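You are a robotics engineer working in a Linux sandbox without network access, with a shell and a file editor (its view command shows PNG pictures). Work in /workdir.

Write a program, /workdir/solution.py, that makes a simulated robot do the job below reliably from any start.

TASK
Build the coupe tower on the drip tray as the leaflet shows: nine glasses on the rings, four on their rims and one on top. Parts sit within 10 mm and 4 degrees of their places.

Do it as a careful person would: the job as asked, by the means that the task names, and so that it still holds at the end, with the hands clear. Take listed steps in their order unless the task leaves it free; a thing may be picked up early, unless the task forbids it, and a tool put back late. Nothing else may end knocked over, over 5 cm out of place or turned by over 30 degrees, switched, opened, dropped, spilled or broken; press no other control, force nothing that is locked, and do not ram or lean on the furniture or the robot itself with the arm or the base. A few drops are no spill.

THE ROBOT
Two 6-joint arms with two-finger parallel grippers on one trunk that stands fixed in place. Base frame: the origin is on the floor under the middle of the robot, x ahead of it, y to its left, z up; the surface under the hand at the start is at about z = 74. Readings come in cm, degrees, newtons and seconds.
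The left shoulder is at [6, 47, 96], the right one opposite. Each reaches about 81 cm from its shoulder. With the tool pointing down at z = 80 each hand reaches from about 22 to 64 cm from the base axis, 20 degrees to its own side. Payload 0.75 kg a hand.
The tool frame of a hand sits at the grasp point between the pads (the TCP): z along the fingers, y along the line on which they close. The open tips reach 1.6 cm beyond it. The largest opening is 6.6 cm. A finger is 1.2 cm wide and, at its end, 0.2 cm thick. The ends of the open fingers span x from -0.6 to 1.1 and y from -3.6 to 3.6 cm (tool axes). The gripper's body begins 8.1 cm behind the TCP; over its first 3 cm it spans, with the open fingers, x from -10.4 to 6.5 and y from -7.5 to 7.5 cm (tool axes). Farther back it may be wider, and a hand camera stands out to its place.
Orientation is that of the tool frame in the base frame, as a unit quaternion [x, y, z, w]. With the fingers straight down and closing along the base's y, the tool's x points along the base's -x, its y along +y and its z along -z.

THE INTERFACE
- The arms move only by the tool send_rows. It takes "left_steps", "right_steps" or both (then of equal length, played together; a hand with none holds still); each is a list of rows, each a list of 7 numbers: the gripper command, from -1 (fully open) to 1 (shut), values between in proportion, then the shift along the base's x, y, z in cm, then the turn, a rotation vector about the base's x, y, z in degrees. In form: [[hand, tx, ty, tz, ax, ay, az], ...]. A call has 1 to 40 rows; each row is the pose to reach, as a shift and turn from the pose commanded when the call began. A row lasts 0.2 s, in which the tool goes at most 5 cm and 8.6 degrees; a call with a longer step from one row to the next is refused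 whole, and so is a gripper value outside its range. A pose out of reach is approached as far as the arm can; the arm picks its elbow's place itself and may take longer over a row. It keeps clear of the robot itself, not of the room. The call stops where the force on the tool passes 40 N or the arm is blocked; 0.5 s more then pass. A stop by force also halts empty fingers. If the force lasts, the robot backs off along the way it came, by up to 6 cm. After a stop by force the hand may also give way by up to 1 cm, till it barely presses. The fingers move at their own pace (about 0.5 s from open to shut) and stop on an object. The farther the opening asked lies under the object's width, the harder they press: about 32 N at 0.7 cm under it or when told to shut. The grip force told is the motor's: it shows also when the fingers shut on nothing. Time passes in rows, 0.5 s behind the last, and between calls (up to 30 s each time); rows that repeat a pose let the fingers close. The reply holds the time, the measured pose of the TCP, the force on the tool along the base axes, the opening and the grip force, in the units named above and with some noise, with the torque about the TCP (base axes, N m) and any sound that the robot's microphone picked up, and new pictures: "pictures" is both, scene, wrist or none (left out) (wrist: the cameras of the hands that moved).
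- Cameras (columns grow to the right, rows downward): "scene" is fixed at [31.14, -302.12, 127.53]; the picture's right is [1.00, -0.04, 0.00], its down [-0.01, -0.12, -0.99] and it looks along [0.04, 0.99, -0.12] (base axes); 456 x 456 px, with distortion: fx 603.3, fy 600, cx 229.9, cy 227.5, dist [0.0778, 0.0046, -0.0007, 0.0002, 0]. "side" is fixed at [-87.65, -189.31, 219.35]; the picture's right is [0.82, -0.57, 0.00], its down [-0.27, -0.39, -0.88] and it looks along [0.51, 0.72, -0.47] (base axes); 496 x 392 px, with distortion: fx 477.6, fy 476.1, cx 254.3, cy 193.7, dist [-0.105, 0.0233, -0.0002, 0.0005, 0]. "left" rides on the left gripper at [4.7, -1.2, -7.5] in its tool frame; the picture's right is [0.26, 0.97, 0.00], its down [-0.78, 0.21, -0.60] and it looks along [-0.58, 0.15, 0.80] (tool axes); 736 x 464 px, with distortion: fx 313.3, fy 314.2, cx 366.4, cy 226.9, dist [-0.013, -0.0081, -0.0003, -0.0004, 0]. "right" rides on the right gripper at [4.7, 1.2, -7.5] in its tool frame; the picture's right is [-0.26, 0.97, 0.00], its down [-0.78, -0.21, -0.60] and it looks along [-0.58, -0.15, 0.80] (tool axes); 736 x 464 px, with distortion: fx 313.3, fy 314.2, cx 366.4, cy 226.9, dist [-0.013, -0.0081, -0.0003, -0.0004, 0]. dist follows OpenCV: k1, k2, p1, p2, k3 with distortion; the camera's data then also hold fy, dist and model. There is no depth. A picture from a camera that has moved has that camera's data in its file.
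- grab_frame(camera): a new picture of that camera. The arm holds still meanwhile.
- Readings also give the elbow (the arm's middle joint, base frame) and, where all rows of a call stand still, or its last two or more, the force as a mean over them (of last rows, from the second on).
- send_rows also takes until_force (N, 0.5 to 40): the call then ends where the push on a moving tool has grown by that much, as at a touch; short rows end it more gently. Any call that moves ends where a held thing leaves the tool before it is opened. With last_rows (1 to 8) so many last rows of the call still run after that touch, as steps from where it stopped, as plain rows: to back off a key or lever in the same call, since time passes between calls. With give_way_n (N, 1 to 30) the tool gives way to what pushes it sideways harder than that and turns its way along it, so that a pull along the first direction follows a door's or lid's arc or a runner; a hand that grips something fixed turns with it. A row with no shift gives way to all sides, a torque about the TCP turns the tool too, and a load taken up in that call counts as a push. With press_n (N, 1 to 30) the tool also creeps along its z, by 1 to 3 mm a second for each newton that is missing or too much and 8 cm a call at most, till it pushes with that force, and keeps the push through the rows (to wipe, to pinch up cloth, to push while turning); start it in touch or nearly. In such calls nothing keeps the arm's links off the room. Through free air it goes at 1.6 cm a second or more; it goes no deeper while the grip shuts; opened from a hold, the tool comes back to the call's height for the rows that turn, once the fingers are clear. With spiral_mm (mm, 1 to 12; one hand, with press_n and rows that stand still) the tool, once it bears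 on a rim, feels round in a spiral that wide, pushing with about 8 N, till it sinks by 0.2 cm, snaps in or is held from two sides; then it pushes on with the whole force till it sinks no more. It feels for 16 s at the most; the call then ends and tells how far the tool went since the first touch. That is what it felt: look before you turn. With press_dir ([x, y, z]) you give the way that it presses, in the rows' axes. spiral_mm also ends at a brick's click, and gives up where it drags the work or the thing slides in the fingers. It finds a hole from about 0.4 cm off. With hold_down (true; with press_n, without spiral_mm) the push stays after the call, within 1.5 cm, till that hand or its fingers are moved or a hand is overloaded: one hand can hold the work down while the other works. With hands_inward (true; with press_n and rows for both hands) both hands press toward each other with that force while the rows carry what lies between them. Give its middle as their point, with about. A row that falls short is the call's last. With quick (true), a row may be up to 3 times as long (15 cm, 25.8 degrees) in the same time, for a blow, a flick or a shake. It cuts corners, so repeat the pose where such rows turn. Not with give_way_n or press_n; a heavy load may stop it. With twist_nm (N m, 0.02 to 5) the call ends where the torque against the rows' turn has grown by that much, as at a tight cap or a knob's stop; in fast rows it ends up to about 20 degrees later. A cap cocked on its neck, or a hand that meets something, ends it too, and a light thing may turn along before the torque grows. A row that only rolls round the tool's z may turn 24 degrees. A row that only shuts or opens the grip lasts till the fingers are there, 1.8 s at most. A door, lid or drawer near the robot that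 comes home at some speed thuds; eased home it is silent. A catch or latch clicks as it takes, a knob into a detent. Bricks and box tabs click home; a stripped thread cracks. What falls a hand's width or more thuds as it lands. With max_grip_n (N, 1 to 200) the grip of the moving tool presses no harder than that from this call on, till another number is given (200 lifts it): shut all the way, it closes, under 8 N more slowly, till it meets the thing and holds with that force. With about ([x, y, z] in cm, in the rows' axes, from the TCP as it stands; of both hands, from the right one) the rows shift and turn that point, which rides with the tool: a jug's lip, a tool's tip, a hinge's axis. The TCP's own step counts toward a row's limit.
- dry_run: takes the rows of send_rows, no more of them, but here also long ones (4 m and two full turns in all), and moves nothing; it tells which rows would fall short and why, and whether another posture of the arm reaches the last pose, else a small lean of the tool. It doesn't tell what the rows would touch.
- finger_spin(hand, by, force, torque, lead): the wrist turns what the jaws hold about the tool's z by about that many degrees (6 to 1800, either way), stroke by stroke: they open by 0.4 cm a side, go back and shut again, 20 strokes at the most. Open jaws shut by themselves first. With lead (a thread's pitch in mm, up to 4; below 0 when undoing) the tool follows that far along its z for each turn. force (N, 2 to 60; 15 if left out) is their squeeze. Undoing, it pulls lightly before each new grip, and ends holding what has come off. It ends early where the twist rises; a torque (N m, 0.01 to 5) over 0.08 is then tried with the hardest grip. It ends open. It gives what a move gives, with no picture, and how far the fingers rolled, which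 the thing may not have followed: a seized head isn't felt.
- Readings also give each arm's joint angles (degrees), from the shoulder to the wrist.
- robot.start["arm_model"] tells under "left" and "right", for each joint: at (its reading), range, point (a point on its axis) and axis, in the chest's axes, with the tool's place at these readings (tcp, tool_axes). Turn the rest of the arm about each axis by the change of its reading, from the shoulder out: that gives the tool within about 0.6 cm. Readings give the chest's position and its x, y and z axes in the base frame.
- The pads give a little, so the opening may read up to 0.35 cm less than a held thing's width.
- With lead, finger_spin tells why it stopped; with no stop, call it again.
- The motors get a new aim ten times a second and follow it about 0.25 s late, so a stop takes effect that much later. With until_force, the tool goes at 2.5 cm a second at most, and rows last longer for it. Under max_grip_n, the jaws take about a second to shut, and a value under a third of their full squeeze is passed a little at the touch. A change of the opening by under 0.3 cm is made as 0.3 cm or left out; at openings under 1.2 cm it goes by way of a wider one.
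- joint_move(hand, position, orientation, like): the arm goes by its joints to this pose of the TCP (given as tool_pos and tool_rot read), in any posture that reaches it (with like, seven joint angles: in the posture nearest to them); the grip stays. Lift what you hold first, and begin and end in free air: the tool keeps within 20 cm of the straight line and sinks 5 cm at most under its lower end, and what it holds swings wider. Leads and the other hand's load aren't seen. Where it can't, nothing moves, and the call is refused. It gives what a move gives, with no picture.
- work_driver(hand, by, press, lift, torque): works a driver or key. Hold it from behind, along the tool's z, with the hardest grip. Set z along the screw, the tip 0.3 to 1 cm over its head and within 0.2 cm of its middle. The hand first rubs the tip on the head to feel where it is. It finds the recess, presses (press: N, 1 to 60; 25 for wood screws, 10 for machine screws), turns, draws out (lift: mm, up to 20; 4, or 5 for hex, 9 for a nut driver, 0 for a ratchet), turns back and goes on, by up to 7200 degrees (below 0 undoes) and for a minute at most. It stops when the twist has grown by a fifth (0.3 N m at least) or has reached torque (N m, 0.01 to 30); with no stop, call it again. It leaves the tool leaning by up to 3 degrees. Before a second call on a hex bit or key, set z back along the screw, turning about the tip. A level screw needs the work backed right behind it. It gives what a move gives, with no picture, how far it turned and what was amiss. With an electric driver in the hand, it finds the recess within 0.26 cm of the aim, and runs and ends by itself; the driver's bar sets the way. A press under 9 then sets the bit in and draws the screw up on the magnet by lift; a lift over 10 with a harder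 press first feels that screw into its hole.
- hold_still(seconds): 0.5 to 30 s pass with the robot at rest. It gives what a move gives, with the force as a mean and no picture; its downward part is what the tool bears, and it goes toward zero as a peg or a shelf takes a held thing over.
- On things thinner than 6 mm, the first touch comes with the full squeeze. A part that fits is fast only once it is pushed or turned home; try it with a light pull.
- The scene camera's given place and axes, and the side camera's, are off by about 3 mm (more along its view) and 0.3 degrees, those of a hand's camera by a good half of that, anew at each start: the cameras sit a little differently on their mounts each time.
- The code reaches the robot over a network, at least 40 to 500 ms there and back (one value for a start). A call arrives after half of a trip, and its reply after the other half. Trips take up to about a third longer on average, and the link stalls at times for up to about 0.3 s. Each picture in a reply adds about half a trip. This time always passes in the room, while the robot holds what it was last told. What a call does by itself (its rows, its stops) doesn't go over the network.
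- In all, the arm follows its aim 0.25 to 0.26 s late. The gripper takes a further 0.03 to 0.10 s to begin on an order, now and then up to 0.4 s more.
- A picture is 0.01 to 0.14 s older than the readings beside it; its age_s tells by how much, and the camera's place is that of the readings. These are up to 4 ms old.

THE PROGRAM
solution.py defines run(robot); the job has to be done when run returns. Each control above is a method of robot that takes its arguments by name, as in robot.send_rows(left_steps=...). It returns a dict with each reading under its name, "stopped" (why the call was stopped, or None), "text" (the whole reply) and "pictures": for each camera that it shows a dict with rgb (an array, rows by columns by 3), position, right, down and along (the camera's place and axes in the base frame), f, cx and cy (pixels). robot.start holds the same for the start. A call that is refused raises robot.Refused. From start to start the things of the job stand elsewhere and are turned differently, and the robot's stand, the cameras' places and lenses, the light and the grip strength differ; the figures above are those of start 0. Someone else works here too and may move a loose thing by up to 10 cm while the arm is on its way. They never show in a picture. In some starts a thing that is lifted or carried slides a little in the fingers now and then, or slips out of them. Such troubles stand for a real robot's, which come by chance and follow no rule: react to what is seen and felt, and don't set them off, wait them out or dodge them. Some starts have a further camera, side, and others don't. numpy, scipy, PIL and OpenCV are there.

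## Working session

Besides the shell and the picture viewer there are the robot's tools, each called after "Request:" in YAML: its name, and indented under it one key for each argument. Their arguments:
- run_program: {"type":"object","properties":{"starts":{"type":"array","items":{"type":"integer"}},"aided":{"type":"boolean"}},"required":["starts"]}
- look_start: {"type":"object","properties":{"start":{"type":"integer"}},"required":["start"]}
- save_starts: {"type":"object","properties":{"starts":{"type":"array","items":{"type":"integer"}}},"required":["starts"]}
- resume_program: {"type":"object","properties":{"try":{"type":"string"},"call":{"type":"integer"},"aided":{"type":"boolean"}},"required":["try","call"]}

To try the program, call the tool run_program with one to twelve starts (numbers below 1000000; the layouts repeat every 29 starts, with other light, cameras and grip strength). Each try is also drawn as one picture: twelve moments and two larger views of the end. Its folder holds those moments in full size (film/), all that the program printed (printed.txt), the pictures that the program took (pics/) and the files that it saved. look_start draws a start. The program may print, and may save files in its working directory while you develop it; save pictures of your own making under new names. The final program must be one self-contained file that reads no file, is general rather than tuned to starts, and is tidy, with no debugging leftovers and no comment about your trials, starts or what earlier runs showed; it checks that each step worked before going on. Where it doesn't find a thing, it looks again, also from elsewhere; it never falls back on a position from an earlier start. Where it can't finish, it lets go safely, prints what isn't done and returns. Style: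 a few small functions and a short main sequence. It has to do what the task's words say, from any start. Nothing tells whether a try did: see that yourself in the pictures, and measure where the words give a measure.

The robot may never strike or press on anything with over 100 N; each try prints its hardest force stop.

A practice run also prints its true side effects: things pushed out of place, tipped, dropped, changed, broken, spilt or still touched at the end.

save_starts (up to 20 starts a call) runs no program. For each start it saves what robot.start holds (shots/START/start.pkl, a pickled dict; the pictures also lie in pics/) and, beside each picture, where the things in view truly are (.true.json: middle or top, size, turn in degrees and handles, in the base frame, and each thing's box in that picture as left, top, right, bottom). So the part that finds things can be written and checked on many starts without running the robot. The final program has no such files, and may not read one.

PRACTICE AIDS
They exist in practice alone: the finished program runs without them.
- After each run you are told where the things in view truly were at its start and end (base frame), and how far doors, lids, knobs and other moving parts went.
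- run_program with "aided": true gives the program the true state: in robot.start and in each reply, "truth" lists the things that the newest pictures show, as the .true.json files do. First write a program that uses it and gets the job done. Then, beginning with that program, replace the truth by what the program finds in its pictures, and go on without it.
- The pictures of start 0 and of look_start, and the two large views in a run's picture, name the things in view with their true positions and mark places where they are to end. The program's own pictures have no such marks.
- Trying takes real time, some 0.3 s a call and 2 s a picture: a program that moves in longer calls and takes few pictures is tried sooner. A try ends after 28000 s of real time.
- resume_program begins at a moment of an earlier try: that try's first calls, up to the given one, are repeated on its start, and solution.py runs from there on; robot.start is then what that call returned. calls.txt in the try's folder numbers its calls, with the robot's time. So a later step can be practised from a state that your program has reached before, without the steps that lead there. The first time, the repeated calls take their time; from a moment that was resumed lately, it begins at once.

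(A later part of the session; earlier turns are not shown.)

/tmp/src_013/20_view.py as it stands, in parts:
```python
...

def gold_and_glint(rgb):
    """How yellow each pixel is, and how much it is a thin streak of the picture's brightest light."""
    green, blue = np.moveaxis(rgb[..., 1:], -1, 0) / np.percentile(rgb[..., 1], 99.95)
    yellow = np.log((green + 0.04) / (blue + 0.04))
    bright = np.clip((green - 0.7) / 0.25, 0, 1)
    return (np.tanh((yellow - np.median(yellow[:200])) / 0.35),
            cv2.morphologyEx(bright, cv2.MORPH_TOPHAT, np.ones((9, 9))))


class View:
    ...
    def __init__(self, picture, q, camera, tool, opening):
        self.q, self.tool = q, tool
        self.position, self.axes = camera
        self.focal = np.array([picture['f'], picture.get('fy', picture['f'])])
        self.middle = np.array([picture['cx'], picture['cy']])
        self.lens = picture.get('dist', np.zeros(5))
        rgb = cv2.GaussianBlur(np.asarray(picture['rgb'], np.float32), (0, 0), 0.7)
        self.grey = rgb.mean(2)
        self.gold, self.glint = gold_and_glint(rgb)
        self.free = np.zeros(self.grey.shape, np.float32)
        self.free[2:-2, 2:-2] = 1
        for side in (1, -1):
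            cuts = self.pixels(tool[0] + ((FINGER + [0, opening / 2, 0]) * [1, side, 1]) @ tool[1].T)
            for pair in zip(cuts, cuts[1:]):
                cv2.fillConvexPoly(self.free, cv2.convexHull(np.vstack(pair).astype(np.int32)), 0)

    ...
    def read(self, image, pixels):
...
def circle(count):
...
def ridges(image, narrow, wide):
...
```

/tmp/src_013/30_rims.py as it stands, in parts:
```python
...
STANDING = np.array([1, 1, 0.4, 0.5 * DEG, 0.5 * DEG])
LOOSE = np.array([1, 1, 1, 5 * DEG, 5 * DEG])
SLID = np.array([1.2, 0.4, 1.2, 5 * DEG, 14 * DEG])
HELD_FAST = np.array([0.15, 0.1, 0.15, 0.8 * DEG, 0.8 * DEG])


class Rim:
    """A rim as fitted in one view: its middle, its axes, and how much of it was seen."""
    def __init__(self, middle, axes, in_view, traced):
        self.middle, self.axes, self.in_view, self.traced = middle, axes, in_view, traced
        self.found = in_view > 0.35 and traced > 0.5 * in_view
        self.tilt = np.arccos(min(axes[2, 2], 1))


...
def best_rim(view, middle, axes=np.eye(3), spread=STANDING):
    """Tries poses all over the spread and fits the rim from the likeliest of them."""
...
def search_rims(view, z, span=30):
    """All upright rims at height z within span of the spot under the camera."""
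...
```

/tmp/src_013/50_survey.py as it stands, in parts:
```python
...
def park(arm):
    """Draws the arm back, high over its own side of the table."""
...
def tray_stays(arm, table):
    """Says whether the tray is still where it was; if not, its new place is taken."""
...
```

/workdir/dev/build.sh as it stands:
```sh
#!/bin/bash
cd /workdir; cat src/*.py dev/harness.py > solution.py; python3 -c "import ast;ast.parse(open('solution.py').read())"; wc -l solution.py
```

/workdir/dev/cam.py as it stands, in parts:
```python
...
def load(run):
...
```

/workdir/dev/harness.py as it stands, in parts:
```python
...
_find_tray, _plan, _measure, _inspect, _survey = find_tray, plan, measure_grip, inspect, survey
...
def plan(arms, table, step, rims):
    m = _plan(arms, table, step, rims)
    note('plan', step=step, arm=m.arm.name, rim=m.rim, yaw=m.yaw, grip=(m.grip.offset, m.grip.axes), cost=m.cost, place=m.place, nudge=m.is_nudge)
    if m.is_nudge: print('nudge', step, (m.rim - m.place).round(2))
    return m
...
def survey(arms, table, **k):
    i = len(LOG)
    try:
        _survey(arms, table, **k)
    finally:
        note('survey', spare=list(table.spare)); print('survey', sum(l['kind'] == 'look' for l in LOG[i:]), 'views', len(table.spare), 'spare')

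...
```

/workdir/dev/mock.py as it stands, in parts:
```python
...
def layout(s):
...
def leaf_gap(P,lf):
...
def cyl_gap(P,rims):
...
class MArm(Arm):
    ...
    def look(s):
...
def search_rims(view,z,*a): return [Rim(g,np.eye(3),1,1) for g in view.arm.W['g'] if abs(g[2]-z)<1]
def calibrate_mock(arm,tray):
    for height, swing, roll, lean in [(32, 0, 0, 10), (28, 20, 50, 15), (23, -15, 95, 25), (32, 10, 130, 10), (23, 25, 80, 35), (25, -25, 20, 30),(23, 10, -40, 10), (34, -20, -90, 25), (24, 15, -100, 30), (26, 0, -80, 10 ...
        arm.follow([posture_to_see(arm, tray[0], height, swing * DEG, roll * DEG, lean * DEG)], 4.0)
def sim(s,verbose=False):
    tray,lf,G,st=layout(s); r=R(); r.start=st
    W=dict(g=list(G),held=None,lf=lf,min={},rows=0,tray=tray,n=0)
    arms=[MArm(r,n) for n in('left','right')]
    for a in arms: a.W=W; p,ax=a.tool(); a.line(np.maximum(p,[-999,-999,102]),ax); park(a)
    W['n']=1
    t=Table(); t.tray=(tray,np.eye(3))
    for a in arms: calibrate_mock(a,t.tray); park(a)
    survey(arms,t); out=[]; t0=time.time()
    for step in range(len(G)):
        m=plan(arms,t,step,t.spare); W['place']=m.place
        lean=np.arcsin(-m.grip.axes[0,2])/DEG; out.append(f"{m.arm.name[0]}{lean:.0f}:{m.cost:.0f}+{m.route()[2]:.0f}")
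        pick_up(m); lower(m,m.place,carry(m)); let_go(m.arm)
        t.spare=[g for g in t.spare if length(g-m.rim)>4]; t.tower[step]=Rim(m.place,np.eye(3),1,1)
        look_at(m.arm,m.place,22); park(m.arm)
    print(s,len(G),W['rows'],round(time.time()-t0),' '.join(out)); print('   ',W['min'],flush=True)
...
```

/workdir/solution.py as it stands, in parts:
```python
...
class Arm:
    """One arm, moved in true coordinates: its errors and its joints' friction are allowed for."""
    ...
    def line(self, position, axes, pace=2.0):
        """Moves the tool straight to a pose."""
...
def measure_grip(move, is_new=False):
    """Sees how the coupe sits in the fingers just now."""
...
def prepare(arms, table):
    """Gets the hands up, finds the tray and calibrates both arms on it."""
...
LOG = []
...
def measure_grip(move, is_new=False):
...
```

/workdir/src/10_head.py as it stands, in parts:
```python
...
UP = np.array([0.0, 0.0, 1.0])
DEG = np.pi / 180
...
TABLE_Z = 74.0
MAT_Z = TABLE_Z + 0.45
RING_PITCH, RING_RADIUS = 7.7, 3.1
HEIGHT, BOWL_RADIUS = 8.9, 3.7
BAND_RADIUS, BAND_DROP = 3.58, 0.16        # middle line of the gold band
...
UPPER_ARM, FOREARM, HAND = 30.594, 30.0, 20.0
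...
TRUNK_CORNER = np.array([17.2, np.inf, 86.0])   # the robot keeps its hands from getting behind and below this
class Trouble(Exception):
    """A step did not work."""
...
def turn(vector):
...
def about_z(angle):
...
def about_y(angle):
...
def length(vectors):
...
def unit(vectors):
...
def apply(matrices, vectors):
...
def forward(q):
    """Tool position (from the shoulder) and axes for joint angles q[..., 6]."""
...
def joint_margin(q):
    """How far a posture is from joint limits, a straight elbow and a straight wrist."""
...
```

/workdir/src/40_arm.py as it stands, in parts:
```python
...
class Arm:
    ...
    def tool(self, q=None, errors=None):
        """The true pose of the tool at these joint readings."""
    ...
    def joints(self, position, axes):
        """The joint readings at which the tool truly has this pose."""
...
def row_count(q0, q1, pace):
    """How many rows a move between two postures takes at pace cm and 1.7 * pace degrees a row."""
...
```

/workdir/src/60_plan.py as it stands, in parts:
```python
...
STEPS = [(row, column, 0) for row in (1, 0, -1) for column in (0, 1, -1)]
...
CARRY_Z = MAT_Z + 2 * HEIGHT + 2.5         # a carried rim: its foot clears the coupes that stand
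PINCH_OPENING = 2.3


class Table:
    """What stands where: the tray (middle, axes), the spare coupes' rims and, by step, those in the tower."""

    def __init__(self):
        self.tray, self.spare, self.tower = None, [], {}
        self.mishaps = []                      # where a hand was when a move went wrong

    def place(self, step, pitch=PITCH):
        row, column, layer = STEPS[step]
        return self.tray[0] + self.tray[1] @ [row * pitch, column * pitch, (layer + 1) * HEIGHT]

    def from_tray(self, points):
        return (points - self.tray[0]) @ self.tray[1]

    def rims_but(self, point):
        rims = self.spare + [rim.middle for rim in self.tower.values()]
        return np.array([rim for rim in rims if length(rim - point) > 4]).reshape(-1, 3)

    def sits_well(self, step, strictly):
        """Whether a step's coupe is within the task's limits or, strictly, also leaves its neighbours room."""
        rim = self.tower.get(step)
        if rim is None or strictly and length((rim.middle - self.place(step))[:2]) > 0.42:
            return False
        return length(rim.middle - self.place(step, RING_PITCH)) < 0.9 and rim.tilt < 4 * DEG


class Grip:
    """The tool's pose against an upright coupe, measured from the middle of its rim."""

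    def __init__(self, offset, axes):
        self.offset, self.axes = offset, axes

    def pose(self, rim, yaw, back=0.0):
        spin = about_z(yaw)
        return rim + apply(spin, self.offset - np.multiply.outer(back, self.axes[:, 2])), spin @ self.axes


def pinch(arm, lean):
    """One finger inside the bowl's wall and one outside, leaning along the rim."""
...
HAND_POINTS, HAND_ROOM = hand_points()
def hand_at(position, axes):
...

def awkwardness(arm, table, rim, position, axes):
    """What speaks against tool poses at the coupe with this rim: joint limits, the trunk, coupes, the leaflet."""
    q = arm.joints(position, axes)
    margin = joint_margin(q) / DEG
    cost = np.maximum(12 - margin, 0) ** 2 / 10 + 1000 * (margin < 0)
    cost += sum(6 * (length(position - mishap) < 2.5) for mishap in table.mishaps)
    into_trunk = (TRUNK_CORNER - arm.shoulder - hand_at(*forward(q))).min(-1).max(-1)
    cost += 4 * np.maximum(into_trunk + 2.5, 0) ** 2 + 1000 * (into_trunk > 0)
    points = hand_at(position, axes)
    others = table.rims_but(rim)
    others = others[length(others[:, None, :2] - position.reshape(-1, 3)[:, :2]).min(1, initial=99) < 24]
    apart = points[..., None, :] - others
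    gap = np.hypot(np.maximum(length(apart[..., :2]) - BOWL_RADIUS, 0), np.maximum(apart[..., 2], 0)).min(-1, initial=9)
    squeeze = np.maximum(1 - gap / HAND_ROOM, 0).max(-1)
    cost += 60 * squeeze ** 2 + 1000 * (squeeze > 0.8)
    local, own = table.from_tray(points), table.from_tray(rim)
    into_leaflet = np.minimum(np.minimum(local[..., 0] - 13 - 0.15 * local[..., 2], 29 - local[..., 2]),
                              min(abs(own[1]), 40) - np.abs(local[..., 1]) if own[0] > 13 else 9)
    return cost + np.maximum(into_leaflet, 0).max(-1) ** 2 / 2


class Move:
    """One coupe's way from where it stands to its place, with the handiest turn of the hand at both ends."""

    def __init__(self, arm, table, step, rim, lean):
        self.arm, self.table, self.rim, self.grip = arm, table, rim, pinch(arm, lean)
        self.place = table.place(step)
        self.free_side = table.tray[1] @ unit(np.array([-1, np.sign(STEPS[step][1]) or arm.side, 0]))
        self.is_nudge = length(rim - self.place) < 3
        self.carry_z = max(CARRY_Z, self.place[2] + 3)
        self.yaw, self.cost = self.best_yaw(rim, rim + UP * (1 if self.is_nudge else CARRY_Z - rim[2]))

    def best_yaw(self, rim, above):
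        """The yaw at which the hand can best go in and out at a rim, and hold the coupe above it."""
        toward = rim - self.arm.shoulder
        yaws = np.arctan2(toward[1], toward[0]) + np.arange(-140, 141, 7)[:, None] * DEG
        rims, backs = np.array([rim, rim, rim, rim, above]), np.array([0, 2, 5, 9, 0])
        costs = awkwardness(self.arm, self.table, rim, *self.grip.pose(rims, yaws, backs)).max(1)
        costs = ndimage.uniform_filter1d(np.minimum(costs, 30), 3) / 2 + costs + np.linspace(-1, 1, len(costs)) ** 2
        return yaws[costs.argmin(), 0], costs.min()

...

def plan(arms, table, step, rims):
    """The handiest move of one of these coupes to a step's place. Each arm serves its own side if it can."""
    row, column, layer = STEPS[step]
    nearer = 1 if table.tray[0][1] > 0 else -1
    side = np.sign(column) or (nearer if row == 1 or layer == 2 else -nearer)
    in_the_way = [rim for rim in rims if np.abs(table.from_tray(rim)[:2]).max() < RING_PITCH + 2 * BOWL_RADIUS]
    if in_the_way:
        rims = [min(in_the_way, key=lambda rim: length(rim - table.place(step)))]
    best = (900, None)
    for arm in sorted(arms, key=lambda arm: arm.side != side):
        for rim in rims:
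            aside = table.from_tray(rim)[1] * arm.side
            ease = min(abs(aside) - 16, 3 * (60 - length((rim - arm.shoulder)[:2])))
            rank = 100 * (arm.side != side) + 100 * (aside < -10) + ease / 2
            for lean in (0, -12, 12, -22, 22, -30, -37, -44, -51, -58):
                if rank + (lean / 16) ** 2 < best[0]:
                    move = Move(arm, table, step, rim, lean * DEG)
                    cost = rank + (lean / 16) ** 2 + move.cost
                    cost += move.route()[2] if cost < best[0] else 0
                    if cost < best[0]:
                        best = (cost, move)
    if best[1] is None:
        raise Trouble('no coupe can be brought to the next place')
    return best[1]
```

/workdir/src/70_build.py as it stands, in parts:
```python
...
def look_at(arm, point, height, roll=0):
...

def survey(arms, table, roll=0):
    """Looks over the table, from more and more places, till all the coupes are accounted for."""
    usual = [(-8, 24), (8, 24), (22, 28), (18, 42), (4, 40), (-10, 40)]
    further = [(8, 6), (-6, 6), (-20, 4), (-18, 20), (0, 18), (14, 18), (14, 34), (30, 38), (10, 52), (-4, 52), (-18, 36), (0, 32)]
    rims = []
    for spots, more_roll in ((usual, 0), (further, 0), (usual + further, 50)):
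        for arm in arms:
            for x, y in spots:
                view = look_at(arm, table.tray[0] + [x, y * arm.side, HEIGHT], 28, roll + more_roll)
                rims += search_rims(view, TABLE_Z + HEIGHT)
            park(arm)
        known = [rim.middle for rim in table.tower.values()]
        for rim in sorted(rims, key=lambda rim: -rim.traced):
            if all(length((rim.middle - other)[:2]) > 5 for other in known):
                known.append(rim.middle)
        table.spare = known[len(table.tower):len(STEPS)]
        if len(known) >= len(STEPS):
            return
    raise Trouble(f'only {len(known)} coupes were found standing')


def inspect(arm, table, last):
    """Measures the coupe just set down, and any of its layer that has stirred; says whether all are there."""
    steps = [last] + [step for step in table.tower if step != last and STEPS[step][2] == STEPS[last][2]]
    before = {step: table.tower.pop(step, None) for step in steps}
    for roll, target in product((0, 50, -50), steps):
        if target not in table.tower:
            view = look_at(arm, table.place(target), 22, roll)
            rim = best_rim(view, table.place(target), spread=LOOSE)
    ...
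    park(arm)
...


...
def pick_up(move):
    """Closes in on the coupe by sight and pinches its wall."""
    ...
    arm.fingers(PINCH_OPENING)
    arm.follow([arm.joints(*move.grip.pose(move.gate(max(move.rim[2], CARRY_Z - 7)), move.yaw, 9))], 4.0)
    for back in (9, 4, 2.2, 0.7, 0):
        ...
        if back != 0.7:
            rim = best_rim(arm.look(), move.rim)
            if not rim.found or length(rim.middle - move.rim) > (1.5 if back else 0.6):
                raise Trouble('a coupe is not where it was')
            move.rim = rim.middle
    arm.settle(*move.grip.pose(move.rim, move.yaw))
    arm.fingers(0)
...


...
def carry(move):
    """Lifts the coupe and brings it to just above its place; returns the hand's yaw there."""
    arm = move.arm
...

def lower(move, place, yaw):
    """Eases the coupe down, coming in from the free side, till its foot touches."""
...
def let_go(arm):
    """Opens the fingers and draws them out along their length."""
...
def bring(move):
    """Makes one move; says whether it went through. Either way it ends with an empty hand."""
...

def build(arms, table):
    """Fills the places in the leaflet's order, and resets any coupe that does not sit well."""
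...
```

```bash
cd /workdir; cp -r src /tmp/src_015; python3 - <<'EOF'
def sub(path, old, new):
    s=open(path).read(); assert s.count(old)==1,(path,old,s.count(old)); open(path,'w').write(s.replace(old,new))
V='src/20_view.py'
sub(V,'''def gold_and_glint(rgb):
    """How yellow each pixel is, and how much it is a thin streak of the picture's brightest light."""
    green, blue = np.moveaxis(rgb[..., 1:], -1, 0) / np.percentile(rgb[..., 1], 99.95)
    yellow = np.log((green + 0.04) / (blue + 0.04))
    bright = np.clip((green - 0.7) / 0.25, 0, 1)
    return (np.tanh((yellow - np.median(yellow[:200])) / 0.35),
            cv2.morphologyEx(bright, cv2.MORPH_TOPHAT, np.ones((9, 9))))
''','''def colours(rgb):
    """How golden each pixel is, how rosy, and how much it is a thin streak of the picture's brightest light."""
    red, green, blue = np.moveaxis(rgb, -1, 0) / np.percentile(rgb[..., 1], 99.95) + 0.04
    yellow, pink = np.log(green / blue), np.log(red * blue / green ** 2)
    bright = np.clip((green - 0.74) / 0.25, 0, 1)
    return (np.tanh((yellow - np.median(yellow[:200])) / 0.35), np.clip((pink - np.median(pink[:200])) / 0.12, 0, 1),
            cv2.morphologyEx(bright, cv2.MORPH_TOPHAT, np.ones((9, 9))))
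''')
sub(V,"self.gold, self.glint = gold_and_glint(rgb)","self.gold, self.rosy, self.glint = colours(rgb)")
R='src/30_rims.py'
sub(R,'''        self.tilt = np.arccos(min(axes[2, 2], 1))
''','''        self.foot = middle - HEIGHT * axes[:, 2]
        self.tilt = np.arccos(min(axes[2, 2], 1))
        self.lies = self.tilt > 45 * DEG
        self.tipping = unit(np.cross(UP, axes[:, 2])) * self.tilt * self.lies
''')
open(R,'a').write('''

def lying_scores(views, corner, size, cell, headings):
    """How well all views together fit a coupe on its side, for each heading and each place of its rim."""
    band = circle(20) * BAND_RADIUS - UP * BAND_DROP
    glass = np.array([[0, 2, -1.2], [0, -2, -1.2], [0, 0, -2.4], [0, 0, -4.5], [0, 0, -6.5], [0, 0, -8.6]])
    air = np.array([[0, 2, -5.5], [0, -2, -5.5], [0, 2, -7], [0, -2, -7], [0, 2, 2], [0, -2, 2]])

    def match(images, points):
        total = 0
        for point in points @ ON_ITS_SIDE.T:
            plans, seen = zip(*(view.plan(image, corner + UP * point[2], size, cell) for view, image in zip(views, images)))
            level = np.sum(np.multiply(plans, seen), 0) / np.maximum(np.sum(seen, 0), 2)
            total += np.array([np.roll(level, -shift, (0, 1)) for shift in np.rint(about_z(headings) @ point / cell)[:, :2].astype(int)])
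        return total / len(points)

    gold, rosy = [np.clip(4 * ridges(view.gold, 2.5, 10), -1, 1) for view in views], [view.rosy for view in views]
    return np.maximum(match(gold, band), 0) * (match(rosy, glass) - match(rosy, air) + 0.05)


def search_lying(views, around):
    """The rims of coupes that lie on their side, each confirmed by a view into its bowl."""
    cell, headings = 0.3, np.arange(0, 360, 6) * DEG
    corner = np.array([around[0] - 30, around[1] - 57, TABLE_Z + BOWL_RADIUS])
    scores = lying_scores(views, corner, (220, 380), cell, headings)
    best = scores.max(0)
    peaks = np.argwhere((best == ndimage.maximum_filter(best, 15)) & (best > 0.04))
    rims = []
    for i, j in sorted(peaks, key=lambda peak: -best[tuple(peak)])[:5]:
        middle, axes = corner + [i * cell, j * cell, 0], about_z(headings[scores[:, i, j].argmax()]) @ ON_ITS_SIDE
        rims += [best_rim(view, middle, axes, LOOSE) for view in views
                 if length(view.position - middle) < 48 and unit(view.position - middle) @ axes[:, 2] > 0.2]
    return [rim for rim in rims if rim.found and rim.traced > max(0.5, 0.7 * rim.in_view)]
''')
sub(R,'''HELD_FAST = np.array([0.15, 0.1, 0.15, 0.8 * DEG, 0.8 * DEG])
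''','''HELD_FAST = np.array([0.15, 0.1, 0.15, 0.8 * DEG, 0.8 * DEG])
ON_ITS_SIDE = about_y(85 * DEG)
''')

P='src/60_plan.py'
sub(P,'''    """What stands where: the tray (middle, axes), the spare coupes' rims and, by step, those in the tower."""''',
'''    """What is where: the tray (middle, axes), the spare coupes' rims and, by step, those in the tower."""''')
sub(P,'''    def rims_but(self, point):
        rims = self.spare + [rim.middle for rim in self.tower.values()]
        return np.array([rim for rim in rims if length(rim - point) > 4]).reshape(-1, 3)
''','''    def tops_but(self, point):
        """The tops of all coupes but the one whose rim is at this point; one that lies counts twice."""
        others = [rim for rim in (*self.spare, *self.tower.values()) if length(rim.middle - point) > 4]
        tops = [rim.middle + UP * BOWL_RADIUS * rim.lies for rim in others]
        return np.reshape(tops + [rim.foot + UP * BOWL_RADIUS for rim in others if rim.lies], (-1, 3))

    def free_spot(self, side, rim):
        """Where the rim of a coupe would be that stood handy and by itself on one side of the tray."""
        shifts = np.array([[x, y * side, 0] for x in range(-14, 11, 2) for y in range(22, 39, 2)])
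        spots = self.tray[0] + shifts + UP * (TABLE_Z + HEIGHT - MAT_Z)
        room = length((spots[:, None] - self.tops_but(rim))[..., :2]).min(1, initial=16)
        return spots[np.argmax(room - 0.1 * length(spots[:, :2] - [42, self.tray[0][1] + 28 * side]))]

    def take_stock(self, rims):
        """Keeps the best seen of these rims as the spares; says whether all coupes are accounted for."""
        known = list(self.tower.values())
        for rim in sorted(rims, key=lambda rim: -rim.traced):
            if all(length(rim.middle - other.middle) > 5.8 for other in known):
                known.append(rim)
        self.spare = known[len(self.tower):len(STEPS)]
        return len(known) >= len(STEPS)
''')
sub(P,'''    """The tool's pose against an upright coupe, measured from the middle of its rim."""

    def __init__(self, offset, axes):
        self.offset, self.axes = offset, axes

    def pose(self, rim, yaw, back=0.0):
        spin = about_z(yaw)
        return rim + apply(spin, self.offset - np.multiply.outer(back, self.axes[:, 2])), spin @ self.axes
''','''    """The tool's pose against a coupe, measured from the middle of its rim."""

    def __init__(self, offset, axes):
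        self.offset, self.axes = offset, axes

    def pose(self, rim, spin, back=0.0):
        axes = coupe_axes(spin)
        return rim + apply(axes, self.offset - np.multiply.outer(back, self.axes[:, 2])), axes @ self.axes
''')
sub(P,'''class Grip:
''','''def coupe_axes(spin):
    """A spin's x and y are the rotation vector by which a coupe is tipped, its z the turn about the stem."""
    return turn(spin * [1, 1, 0]) @ turn(spin * UP)


class Grip:
''')
s=open(P).read()
s=s[:s.index('def awkwardness')]+'''def awkwardness(arm, table, rim, position, axes):
    """What speaks against tool poses at the coupe with this rim: joint limits and whatever is in the hand's way."""
    q = arm.joints(position, axes)
    margin = joint_margin(q) / DEG
    cost = np.maximum(12 - margin, 0) ** 2 / 10 + 1000 * (margin < 0)
    cost += sum(6 * (length(position - mishap) < 2.5) for mishap in table.mishaps)
    into_trunk = (TRUNK_CORNER - arm.shoulder - hand_at(*forward(q))).min(-1).max(-1)
    cost += 4 * np.maximum(into_trunk + 2.5, 0) ** 2 + 1000 * (into_trunk > 0)
    points = hand_at(position, axes)
    local, own = table.from_tray(points), table.from_tray(rim)
    tops = table.tops_but(rim)
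    apart = points[..., None, :] - tops[length(tops[:, None, :2] - position.reshape(-1, 3)[:, :2]).min(1, initial=99) < 28]
    gap = np.hypot(np.maximum(length(apart[..., :2]) - BOWL_RADIUS, 0), np.maximum(apart[..., 2], 0)).min(-1, initial=9)
    floor = TABLE_Z + TRAY_EDGE * (np.abs(local[..., :2]).max(-1) < TRAY_HALF + 1)
    squeeze = np.maximum(1 - np.minimum(gap, points[..., 2] - floor) / HAND_ROOM, 0).max(-1)
    cost += 60 * squeeze ** 2 + 1000 * (squeeze > 0.8)
    into_leaflet = np.minimum(np.minimum(local[..., 0] - 13 - 0.15 * local[..., 2], 29 - local[..., 2]),
                              min(abs(own[1]), 40) - np.abs(local[..., 1]) if own[0] > 13 else 9)
    return cost + np.maximum(into_leaflet, 0).max(-1) ** 2 / 2


class Move:
    """A coupe's way to a step's place or, if it lies on its side, to a free spot on which to stand."""

    def __init__(self, arm, table, step, rim, lean):
        self.arm, self.table, self.grip = arm, table, pinch(arm, lean)
        self.rim, self.rights = rim.middle, rim.lies
        self.place = table.free_spot(arm.side, self.rim) if self.rights else table.place(step)
        self.free_side = table.tray[1] @ unit(np.array([-1, np.sign(STEPS[step][1]) or arm.side, 0]))
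        self.is_nudge = length(self.rim - self.place) < 3
        self.carry_z = max(CARRY_Z + HEIGHT * self.rights, self.place[2] + 3)
        self.spin, self.cost = self.best_spin(self.rim, self.rim[2] + 1 if self.is_nudge else CARRY_Z, rim.tipping)

    def best_spin(self, rim, z, tipping=np.zeros(3), aside=0):
        """The spin at which the hand can best go in and out at a rim, and hold the coupe at height z."""
        toward, yaws = rim - self.arm.shoulder, np.arange(-175, 176, 7) * DEG
        spins = tipping + np.outer(np.arctan2(toward[1], toward[0]) + yaws, UP)
        rims, backs = np.array([rim, rim, rim, rim, [*(rim + aside)[:2], z]]), np.array([0, 2, 5, 9, 0])
        costs = awkwardness(self.arm, self.table, self.rim, *self.grip.pose(rims, spins[:, None], backs)).max(1)
        costs += ndimage.uniform_filter1d(np.minimum(costs, 30), 3) / 2 + yaws ** 2 / 6
        return spins[costs.argmin()], costs.min()

    def gate(self, z):
        """A point in front of the leaflet, on the way from the coupe to the shoulder."""
        toward = (self.arm.shoulder - self.rim) * [1, 1, 0]
        return np.array([*self.rim[:2], z]) + toward * max(self.rim[0] - self.table.tray[0][0] - 2, 0) / -toward[0]

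    def route(self):
        """Rims and spins from above the coupe's spot to beside its place, and what speaks against them."""
        if self.is_nudge:
            return self.place[None] + UP, self.spin[None], 0
        entry = self.place + 4 * self.free_side
        spin, cost = self.best_spin(self.place, self.carry_z, aside=entry - self.place)
        corners = np.array([[*self.rim[:2], CARRY_Z, *self.spin], [*self.gate(self.carry_z), *self.spin],
                            [*entry[:2], self.carry_z, *spin], [*(self.place + 1.2 * self.free_side + 3 * UP), *spin]])
        counts = 2 + (length(np.diff(corners, axis=0) * [1, 1, 1, 20, 20, 20]) / 3).astype(int)
        path = np.vstack([corners[0], *(np.linspace(a, b, count)[1:] for a, b, count in zip(corners, corners[1:], counts))])
        q = self.arm.joints(*self.grip.pose(path[:, :3], path[:, 3:]))
        cost += np.maximum(12 - joint_margin(q).min() / DEG, 0) ** 2 / 20 + 1000 * (joint_margin(q).min() < -3 * DEG)
        return path[:, :3], path[:, 3:], cost + 1000 * (np.abs(np.diff(q, axis=0)).max() > 50 * DEG)


def rank(arm, table, step, rim):
    """Low for a coupe on the tray, for a handy one and for the arm whose turn it is; high for one that lies."""
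    row, column, layer = STEPS[step]
    nearer = 1 if table.tray[0][1] > 0 else -1
    side = np.sign(column) or (nearer if row == 1 or layer == 2 else -nearer)
    ends = table.from_tray(np.array([rim.middle, rim.foot]))[:, :2]
    on_tray, aside = np.abs(ends).max(1).min() < RING_PITCH + 2 * BOWL_RADIUS, ends[0, 1] * arm.side
    ease = min(abs(aside) - 16, 3 * (60 - length((rim.middle - arm.shoulder)[:2])))
    return 100 * (arm.side != side and not rim.lies) + 100 * (aside < -10) + (0 if on_tray else 300 + 250 * rim.lies) + ease / 2


def plan(arms, table, step):
    """The handiest move toward filling a step's place."""
    in_the_way = [rim for rim in table.spare
                  if length((np.array([rim.middle, rim.foot]) - table.place(step))[:, :2]).min() < 2 * BOWL_RADIUS]
    rims = [table.tower[step]] if step in table.tower else in_the_way or table.spare
    options = [(rank(arm, table, step, rim) + (lean / 16) ** 2, arm, rim, lean * DEG)
               for arm in arms for rim in rims for lean in (LYING_LEANS if rim.lies else STANDING_LEANS)]
    best = (900, None)
    for cost, arm, rim, lean in sorted(options, key=lambda option: option[0]):
        if cost < best[0]:
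            move = Move(arm, table, step, rim, lean)
            cost += move.cost + (move.route()[2] if cost + move.cost < best[0] else 0)
            best = min(best, (cost, move), key=lambda option: option[0])
    if best[1] is None:
        raise Trouble('no coupe can be brought to the next place')
    return best[1]
'''
s=s.replace('''PINCH_OPENING = 2.3
''','''PINCH_OPENING = 2.3
STANDING_LEANS = (0, -12, 12, -22, 22, -30, -37, -44, -51, -58)   # degrees, of the hand along the rim
LYING_LEANS = (-44, 44, -51, 51, -58, 58)
''')
open(P,'w').write(s)
sub('src/10_head.py','''RING_PITCH, RING_RADIUS = 7.7, 3.1
''','''TRAY_HALF, TRAY_EDGE = 12.5, 1.6
RING_PITCH, RING_RADIUS = 7.7, 3.1
''')

B='src/70_build.py'
s=open(B).read()
a,b=s.index('def survey'),s.index('def inspect')
s=s[:a]+'''def survey(arms, table, roll=0):
    """Looks over the table from more and more places; says whether all the coupes are accounted for."""
    usual = [(-8, 24), (8, 24), (22, 28), (18, 42), (4, 40), (-10, 40)]
    further = [(8, 6), (-6, 6), (-20, 4), (-18, 20), (0, 18), (14, 18), (14, 34), (30, 38), (10, 52), (-4, 52), (-18, 36), (0, 32)]
    rims = []
    for spots, more_roll in ((usual, 0), (further, 0), (usual + further, 50)):
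        views = []
        for arm in arms:
            views += [look_at(arm, table.tray[0] + [x, y * arm.side, HEIGHT], 28, roll + more_roll) for x, y in spots]
            park(arm)
        rims += [rim for view in views for rim in search_rims(view, TABLE_Z + HEIGHT)]
        if not table.take_stock(rims):
            rims += search_lying(views, table.tray[0])
        if table.take_stock(rims):
            return True
    return False


'''+s[b:]
s=s.replace('move.yaw','move.spin').replace('yaws','spins').replace(', yaw)',', spin)').replace("the hand's yaw there","its spin there")
open(B,'w').write(s)
sub(B,'''            rim = best_rim(arm.look(), move.rim)
''','''            rim = best_rim(arm.look(), move.rim, coupe_axes(move.spin), LOOSE if move.rights else STANDING)
''')
sub(B,'''            move.rim = rim.middle
''','''            move.rim, move.spin = rim.middle, rim.tipping + UP * move.spin
''')
sub(B,'''    """Measures the coupe just set down, and any of its layer that has stirred; says whether all are there."""''',
'''    """Measures the coupe just set down, and any of its layer that has stirred; strikes off those that are gone."""''')
sub(B,'''    park(arm)
    return all(step in table.tower for step in steps)
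''','''    park(arm)
''')
s=open(B).read()
a,b=s.index('def build'),s.index('def run')
s=s[:a]+'''def fill(arms, table, step, attempt):
    """One attempt at a step's place, after which it is known again where the coupes are."""
    if step not in table.tower and not table.spare:
        survey(arms, table)
    move = plan(arms, table, step)
    placed = bring(move) and not move.rights
    table.spare = [rim for rim in table.spare if length(rim.middle - move.rim) > 4]
    if not placed:
        park(move.arm)
    if step == 0 and len(table.tower) < 2:
        placed &= tray_stays(move.arm, table)
    expected = {*table.tower, step} if placed else {*table.tower}
    inspect(move.arm, table, step)
    gone = expected - {*table.tower}
    if gone or not placed:
        if not survey(arms, table, roll=-20 * attempt % 60) and gone:
            raise Trouble('a coupe has gone from the tower')


def build(arms, table):
    """Fills the places in the leaflet's order, and resets any coupe that does not sit well."""
    attempts, step = [0] * len(STEPS), 0
    while wrong := [s for s in range(len(STEPS)) if not table.sits_well(s, strictly=s == step and attempts[s] < 3)]:
        step = wrong[0]
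        if attempts[step] == 7:
            raise Trouble(f'coupe {step + 1} could not be set in its place')
        fill(arms, table, step, attempts[step])
        attempts[step] += 1


'''+s[b:]
open(B,'w').write(s)
EOF
sed -n '/^def pick_up/,/^def bring/p' src/70_build.py
```

```text
def pick_up(move):
    """Closes in on the coupe by sight and pinches its wall."""
    arm = move.arm
    arm.fingers(PINCH_OPENING)
    arm.follow([arm.joints(*move.grip.pose(move.gate(max(move.rim[2], CARRY_Z - 7)), move.spin, 9))], 4.0)
    for back in (9, 4, 2.2, 0.7, 0):
        arm.line(*move.grip.pose(move.rim, move.spin, back), 3.0 if back > 3 else 1.0)
        if back != 0.7:
            rim = best_rim(arm.look(), move.rim, coupe_axes(move.spin), LOOSE if move.rights else STANDING)
            if not rim.found or length(rim.middle - move.rim) > (1.5 if back else 0.6):
                raise Trouble('a coupe is not where it was')
            move.rim, move.spin = rim.middle, rim.tipping + UP * move.spin
    arm.settle(*move.grip.pose(move.rim, move.spin))
    arm.fingers(0)
    if not arm.holds:
        raise Trouble('the fingers shut on nothing')


def measure_grip(move, is_new=False):
    """Sees how the coupe sits in the fingers just now."""
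    view = move.arm.look()
    position, axes = view.tool
    glass = axes @ move.grip.axes.T
    middle = position - glass @ move.grip.offset
    held, slid = fit_rim(view, middle, glass, HELD_FAST), best_rim(view, middle, glass, SLID)
    rim = slid if is_new or slid.traced > held.traced + 0.08 else held
    if rim.found:
        move.grip = Grip(rim.axes.T @ (position - rim.middle), rim.axes.T @ axes)
    elif not move.arm.holds:
        raise Trouble('the coupe has left the fingers')


def carry(move):
    """Lifts the coupe and brings it to just above its place; returns its spin there."""
    arm = move.arm
    position, axes = arm.tool()
    arm.line(position + UP * (0.8 if move.is_nudge else 2), axes, 1.0)
    measure_grip(move, is_new=True)
    if not move.is_nudge:
        arm.line(*move.grip.pose(np.array([*move.rim[:2], CARRY_Z]), move.spin))
        measure_grip(move)
    rims, spins, _ = move.route()
    arm.follow(arm.joints(*move.grip.pose(rims, spins)))
    return spins[-1]


def lower(move, place, spin):
    """Eases the coupe down, coming in from the free side, till its foot touches."""
    for height in (1.2, 0.4, -0.1):
        measure_grip(move)
        move.arm.line(*move.grip.pose(place + UP * height + move.free_side * 0.35 * max(height, 0), spin), 0.8)
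    measure_grip(move)
    move.arm.settle(*move.grip.pose(place - 0.1 * UP, spin))


def let_go(arm):
    """Opens the fingers and draws them out along their length."""
    arm.fingers(PINCH_OPENING)
    position, axes = arm.tool()
    for back, pace in ((1.0, 0.8), (3, 1.0), (9, 3.0)):
        arm.line(position - back * axes[:, 2], axes, pace)


def take_back(move):
    """Retraces the route with a coupe that is still held, and lowers it where it stood."""
    arm = move.arm
    path = arm.joints(*move.grip.pose(*move.route()[:2]))
    arm.follow(path[length(path - arm.q).argmin()::-1])
    arm.line(*move.grip.pose(move.rim + UP * (1 if move.is_nudge else 3), move.spin))
    lower(move, move.rim, move.spin)


def bring(move):
```

```bash
cd /workdir; python3 - <<'EOF'
def sub(path, old, new):
    s=open(path).read(); assert s.count(old)==1,(path,old,s.count(old)); open(path,'w').write(s.replace(old,new))
P='src/60_plan.py'
sub(P,'''    def tops_but(self, point):
        """The tops of all coupes but the one whose rim is at this point; one that lies counts twice."""
        others = [rim for rim in (*self.spare, *self.tower.values()) if length(rim.middle - point) > 4]''',
'''    def tops(self, but=np.inf):
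        """The tops of all coupes but the one whose rim is at a point; one that lies counts twice."""
        others = [rim for rim in (*self.spare, *self.tower.values()) if length(rim.middle - but) > 4]''')
sub(P,"def free_spot(self, side, rim):","def free_spot(self, side):")
sub(P,"self.tops_but(rim))[..., :2])","self.tops())[..., :2])")
sub(P,"table.tops_but(rim)","table.tops(but=rim)")
sub(P,"table.free_spot(arm.side, self.rim)","table.free_spot(arm.side)")
sub(P,"awkwardness(self.arm, self.table, self.rim, *self","awkwardness(self.arm, self.table, rim, *self")
M='dev/mock.py'
sub(M,"m=plan(arms,t,step,t.spare)","m=plan(arms,t,step)")
sub(M,"t.spare=[g for g in t.spare if length(g-m.rim)>4]","t.spare=[g for g in t.spare if length(g.middle-m.rim)>4]")
sub(M,"def calibrate_mock","def search_lying(*a): return []\ndef calibrate_mock")
H='dev/harness.py'
sub(H,"def plan(arms, table, step, rims):\n    m = _plan(arms, table, step, rims)","def plan(arms, table, step):\n    m = _plan(arms, table, step)")
sub(H,"yaw=m.yaw,","yaw=m.spin[2], spin=m.spin, rights=m.rights,")
sub(H,"    if m.is_nudge: print","    if m.rights: print('rights', m.arm.name, m.rim.round(1), (m.spin / DEG).round(), 'lean', round(np.arcsin(-m.grip.axes[0, 2]) / DEG), 'cost', round(m.cost), 'call', m.arm.robot.n)\n    if m.is_nudge: print")
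sub(H,"        _survey(arms, table, **k)\n","        return _survey(arms, table, **k)\n")
sub(H,"spare=list(table.spare)","spare=[r.__dict__ for r in table.spare]")
sub(H,"len(table.spare), 'spare')","len(table.spare), 'spare', *[('lying', r.middle.round(1).tolist(), round(float(r.traced), 2)) for r in table.spare if r.lies])")
EOF
cd dev; cat > mock2.py <<'EOF'
# feasibility and clearances of righting a lying coupe when the tower has 13
import sys; args=sys.argv[1:]; sys.argv=['x']
exec(open('mock.py').read().split("if __name__")[0])
GL=np.vstack([circle(16)*3.7,circle(16)*3-UP*8.9])
class LArm(MArm):
    def fingers(s,o):
        s.opening=o; s.width=max(o,.35); W=s.W; p,a=s.tool()
        if o==0: W['held']=(a.T@(W['rim'].middle-p),a.T@W['rim'].axes)
        elif W['held'] is not None: W['g'].append(p+a@W['held'][0]); W['held']=None
    def follow(s,path,pace=3):
        W=s.W; by=sys._getframe(1); by=by.f_back if by.f_code.co_name in('line',) else by; name=by.f_code.co_name
        def rec(k,v):
            if v<W['min'].get(k,(99,))[0]: W['min'][k]=(round(float(v),1),name)
        for old,new in zip([s.q,*path],path):
            for q in np.linspace(old,new,row_count(old,new,2.0)+1)[1:]:
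                p,a=s.tool(q); H=hand_at(p,a); wr=p-a[:,2]*20; el=s.shoulder+(about_z(q[0])@about_y(q[1]))[:,2]*UPPER_ARM
                P=np.vstack([H,np.linspace(wr,el,8)-UP*4]); G=W['g'] if name!='let_go' else W['g'][:13]
                rec('hand',cyl_gap(P,G)); rec('leaf',leaf_gap(P,W['lf'])); rec('floor',P[:,2].min()-74); rec('joint',joint_margin(q)/DEG)
                rec('trunk',-(TRUNK_CORNER-s.shoulder-hand_at(*forward(q))).min(-1).max())
                if W['held'] is not None:
                    Q=p+a@W['held'][0]+GL@(a@W['held'][1]).T; rec('gleaf',leaf_gap(Q,W['lf'])); rec('glass',cyl_gap(Q,G) if Q[:,2].min()>77 else 9)
        s.q=path[-1]
rng=np.random.default_rng(int(args[0])); bad=0; N=int(args[1])
for k in range(N):
    s=int(rng.integers(29)); tray,lf,G,st=layout(s); r=R(); r.start=st
    if s==22: continue
    t=Table(); t.tray=(tray,np.eye(3)); t.tower={i:Rim(t.place(i),np.eye(3),1,1) for i in range(13)}
    while True:
        c=G[rng.integers(len(G))]+[*rng.normal(0,4,2),0]; h=rng.uniform(0,360); ax=about_z(h*DEG)@ON_ITS_SIDE
        rim=Rim(np.array([*c[:2],77.7])+4.4*ax[:,2]*[1,1,0],ax,1,1); Q=rim.middle+GL@ax.T
        if np.abs(Q-tray)[:,:2].max(1).min()>12.5 and leaf_gap(Q,lf)>0 and Q[:,0].min()>17: break
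    t.spare=[rim]; W=dict(g=[x.middle for x in t.tower.values()],held=None,lf=lf,min={},rim=rim)
    arms=[LArm(r,n) for n in('left','right')]
    for a in arms: a.W=W; park(a)
    W['min']={}
    head=f"{s} {rim.middle[:2]} rel {(rim.middle-tray)[:2]} h {h:.0f}"
    try: m=plan(arms,t,13)
    except Trouble: bad+=1; print(head,'NO PLAN'); continue
    pick_up(m); lower(m,m.place,carry(m)); let_go(m.arm); park(m.arm)
    flag={k:v for k,v in W['min'].items() if v[0]<dict(hand=2,leaf=2,floor=1,joint=3,trunk=1,gleaf=1,glass=1)[k]}
    print(head,m.arm.name[0],'lean %.0f cost %.0f+%.0f'%(np.arcsin(-m.grip.axes[0,2])/DEG,m.cost,m.route()[2]),flag or '')
print('no plan',bad,'of',N)
EOF
export OMP_NUM_THREADS=1 OPENBLAS_NUM_THREADS=1; time python3 mock2.py 0 60
```

```text
24 [47.7 16.4] rel [ 9.2 19.4] h 263 NO PLAN
23 [ 37.3 -18.7] rel [ -6.2 -20.7] h 1 r lean -51 cost 0+1 
15 [62.7 25.4] rel [24.2 28.4] h 63 l lean 44 cost 4+0 
24 [28.7 18.9] rel [-9.8 21.9] h 152 l lean 58 cost 5+1 
25 [61.  33.1] rel [22.5 26.1] h 233 l lean -44 cost 18+1 {'hand': (1.9, 'pick_up'), 'leaf': (0.4, 'pick_up')}
0 [45.6 32.8] rel [-2.9 25.8] h 353 NO PLAN
17 [57.  32.5] rel [18.5 30.5] h 140 l lean -44 cost 1+0 
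19 [ 63.9 -21.6] rel [ 15.4 -28.6] h 112 r lean -51 cost 5+0 
3 [57.1 38.2] rel [18.6 41.2] h 129 l lean -44 cost 1+0 
14 [ 55.4 -26.5] rel [ 16.9 -28.5] h 122 r lean -44 cost 2+0 
16 [ 27.1 -35.3] rel [-11.4 -32.3] h 224 r lean 44 cost 0+1 
11 [37.  26.4] rel [-6.5 24.4] h 86 l lean -44 cost 0+0 
2 [ 43.  -35.6] rel [  4.5 -32.6] h 54 r lean -51 cost 0+6 
25 [ 60.2 -28.3] rel [ 21.7 -35.3] h 19 NO PLAN
13 [ 19.3 -12.3] rel [-24.2 -14.3] h 209 NO PLAN
11 [ 61.6 -31.3] rel [ 18.1 -33.3] h 339 NO PLAN
8 [61.6 34.5] rel [18.1 32.5] h 180 l lean 51 cost 5+1 
1 [74.3 20.5] rel [30.8 18.5] h 342 NO PLAN
0 [59.6 49.1] rel [11.1 42.1] h 191 l lean 44 cost 0+0 
6 [ 48.7 -30.3] rel [  0.2 -37.3] h 256 r lean 44 cost 0+0 
26 [ 56.1 -43.8] rel [ 12.6 -45.8] h 334 r lean 58 cost 46+2 {'joint': (0.6, 'pick_up')}
19 [ 44.3 -31.2] rel [ -4.2 -38.2] h 353 r lean -58 cost 0+1 
23 [ 35.7 -38.3] rel [ -7.8 -40.3] h 320 r lean -44 cost -0+0 
11 [ 42.2 -36.8] rel [ -1.3 -38.8] h 289 r lean -44 cost 0+0 
4 [ 52.6 -29.1] rel [  9.1 -31.1] h 159 r lean 44 cost 0+2 
4 [ 39.  -41.4] rel [ -4.5 -43.4] h 221 r lean 44 cost 0+0 
14 [21.  16.7] rel [-17.5  14.7] h 273 NO PLAN
4 [ 36.3 -24.3] rel [ -7.2 -26.3] h 303 r lean -44 cost 0+0 
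18 [32.2 20. ] rel [-6.3 23. ] h 348 l lean -51 cost 0+2 
4 [ 34.7 -26.1] rel [ -8.8 -28.1] h 320 r lean -44 cost 0+0 
6 [35.8 25.2] rel [-12.7  18.2] h 199 l lean 51 cost 4+0 {'hand': (1.7, 'pick_up')}
23 [33.8 24.2] rel [-9.7 22.2] h 295 l lean 58 cost 1+11 {'joint': (-2.4, 'carry')}
16 [ 41.3 -27.5] rel [  2.8 -24.5] h 199 r lean 44 cost 1+0 
18 [25.2 32.2] rel [-13.3  35.2] h 146 l lean 58 cost 3+3 
17 [28.  24.4] rel [-10.5  22.4] h 150 l lean 58 cost 0+1 
26 [ 59.3 -18.8] rel [ 15.8 -20.8] h 28 NO PLAN
24 [65.9 32.4] rel [27.4 35.4] h 340 NO PLAN
18 [ 24.5 -29.1] rel [-14.  -26.1] h 137 r lean 58 cost 30+1 {'trunk': (0.2, 'pick_up')}
3 [23.4 31.7] rel [-15.1  34.7] h 279 l lean 58 cost 1+2 
12 [30.9 25. ] rel [-12.6  23. ] h 317 l lean -58 cost 1+10 {'joint': (-1.7, 'carry')}
8 [43.8 33.7] rel [ 0.3 31.7] h 114 l lean 44 cost 0+1 
14 [21.1 20.5] rel [-17.4  18.5] h 240 NO PLAN
5 [ 25.7 -28.3] rel [-12.8 -30.3] h 310 r lean -44 cost 0+0 
27 [ 37.9 -48.3] rel [ -0.6 -45.3] h 257 r lean 44 cost 0+5 
7 [ 44.6 -39.4] rel [  6.1 -41.4] h 202 r lean 44 cost 0+1 
4 [ 28.8 -23.8] rel [-14.7 -25.8] h 206 r lean 58 cost 2+1 
12 [23.8 24.9] rel [-19.7  22.9] h 212 l lean 58 cost 39+1 {'trunk': (-0.4, 'pick_up')}
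28 [48.9 38.5] rel [ 5.4 36.5] h 70 l lean -44 cost 0+0 
19 [ 66.6 -35.6] rel [ 18.1 -42.6] h 140 r lean -44 cost 3+7 {'joint': (0.1, 'carry')}
14 [ 33.2 -31.7] rel [ -5.3 -33.7] h 142 r lean -44 cost 12+2 
1 [ 34.8 -40.8] rel [ -8.7 -42.8] h 276 r lean -44 cost 0+0 
25 [ 57.2 -25.4] rel [ 18.7 -32.4] h 25 NO PLAN
26 [ 57.5 -24. ] rel [ 14. -26.] h 256 r lean 44 cost 0+0 
0 [66.8 42.4] rel [18.3 35.4] h 33 NO PLAN
1 [ 24.5 -27.9] rel [-19.  -29.9] h 288 r lean -44 cost 1+0 
28 [54.3 36.5] rel [10.8 34.5] h 301 l lean -51 cost 4+0 
2 [52.1 40.6] rel [13.6 43.6] h 281 l lean 44 cost 3+0 
3 [36.9 36.1] rel [-1.6 39.1] h 31 l lean -44 cost 0+0 
23 [ 41.7 -28.6] rel [ -1.8 -30.6] h 147 r lean -44 cost 1+0 
no plan 12 of 60
real	0m14.495s
user	0m13.518s
sys	0m0.813s
```

```bash
cd /workdir; cat > dev/e8.py <<'EOF'

def _run(robot):
    arms, table = [Arm(robot, 'left'), Arm(robot, 'right')], Table()
    prepare(arms, table); survey(arms, table)
    for step in range(13):
        for attempt in range(4):
            if table.sits_well(step, strictly=False): break
            fill(arms, table, step, attempt)
    rng = np.random.default_rng(int(abs(table.spare[0].middle[0]) * 1000))
    def truth(tag):
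        T = [t for t in robot.grab_frame(camera='scene')['truth'] if t['name'] == 'coupe' and t['centre'][2] < 78.7]
        print('  ', tag, [(t['centre'], t['tilt']) for t in T])
    for k in range(6):
        if not table.spare: break
        if not table.spare[0].lies:
            move = plan(arms, table, 13); arm = move.arm
            try:
                pick_up(move)
                arm.line(*move.grip.pose(move.rim + UP * 3, move.spin)); measure_grip(move, True)
                spot = table.tray[0] + [rng.uniform(-8, 6), arm.side * rng.uniform(26, 36), HEIGHT + 3]
                for _ in range(50):
                    h = rng.uniform(0, 2 * np.pi); spin = move.spin + np.array([np.cos(h), np.sin(h), 0]) * 32 * DEG
                    if joint_margin(arm.joints(*move.grip.pose(spot, spin))) > 8 * DEG and hand_at(*move.grip.pose(spot, spin))[:, 2].min() > 82: break
                arm.line(*move.grip.pose(spot, move.spin)); arm.line(*move.grip.pose(spot, spin))
                arm.fingers(4.0)
            except Trouble as t: print(t)
            let_go(arm); park(arm); table.spare = []
            truth('dropped'); survey(arms, table)
        if table.spare and table.spare[0].lies:
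            try: move = plan(arms, table, 13)
            except Trouble as t: print(t); break
            ok = bring(move); park(move.arm); truth(f'righted {ok} width {[l for l in LOG if l["kind"] == "fingers" and l["by"][0] == "pick_up"][-1]["width"]}')
            table.spare = []; survey(arms, table)
    try: build(arms, table)
    except Trouble as t: print('Not done', t)
EOF
dev/build.sh; cat dev/e8.py >> solution.py; cd dev; OMP_NUM_THREADS=1 python3 mock.py 9 6; python3 -c "
import pickle; s=pickle.load(open('/workdir/shots/0/start.pkl','rb')); print(s['arm_model']['left']['range'])"
```

```text
1069 solution.py
9 14 1431 2 r0:0+0 l0:0+0 r0:0+0 l0:0+0 l0:0+0 r0:0+0 l0:0+0 l-12:2+-0 r0:0+0 l0:0+0 r-22:1+0 l0:0+0 r0:0+0 r0:0+0
    {'tip': (1.8, 'lower', 2), 'body': (5.5, 'pick_up', 10), 'leaf': (9.7, 'pick_up', 10), 'trunk': (2.8, 'lower', 7), 'joint': (10.8, 'look_at<sim', 10), 'gleaf': (4.7, 'lower', 2), 'glass': (2.1, 'carry', 1)}
6 14 1437 4 l0:0+0 l0:0+0 r-37:12+0 r-30:0+0 l0:0+0 r0:0+0 r0:0+0 l0:0+0 r0:-0+0 l0:0+0 r-30:0+0 l0:0+0 r0:0+0 l-51:16+2
    {'tip': (1.8, 'lower', 7), 'body': (3.2, 'lower', 2), 'leaf': (5.6, 'pick_up', 13), 'trunk': (5.2, 'pick_up', 3), 'joint': (5.9, 'carry', 13), 'gleaf': (5.4, 'lower', 2), 'glass': (2.1, 'carry', 1)}
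[[-175.0, 175.0], [-104.0, 70.0], [0.0, 0.0], [2.0, 178.0], [-175.0, 175.0], [-105.0, 126.0], [-175.0, 175.0]]
```

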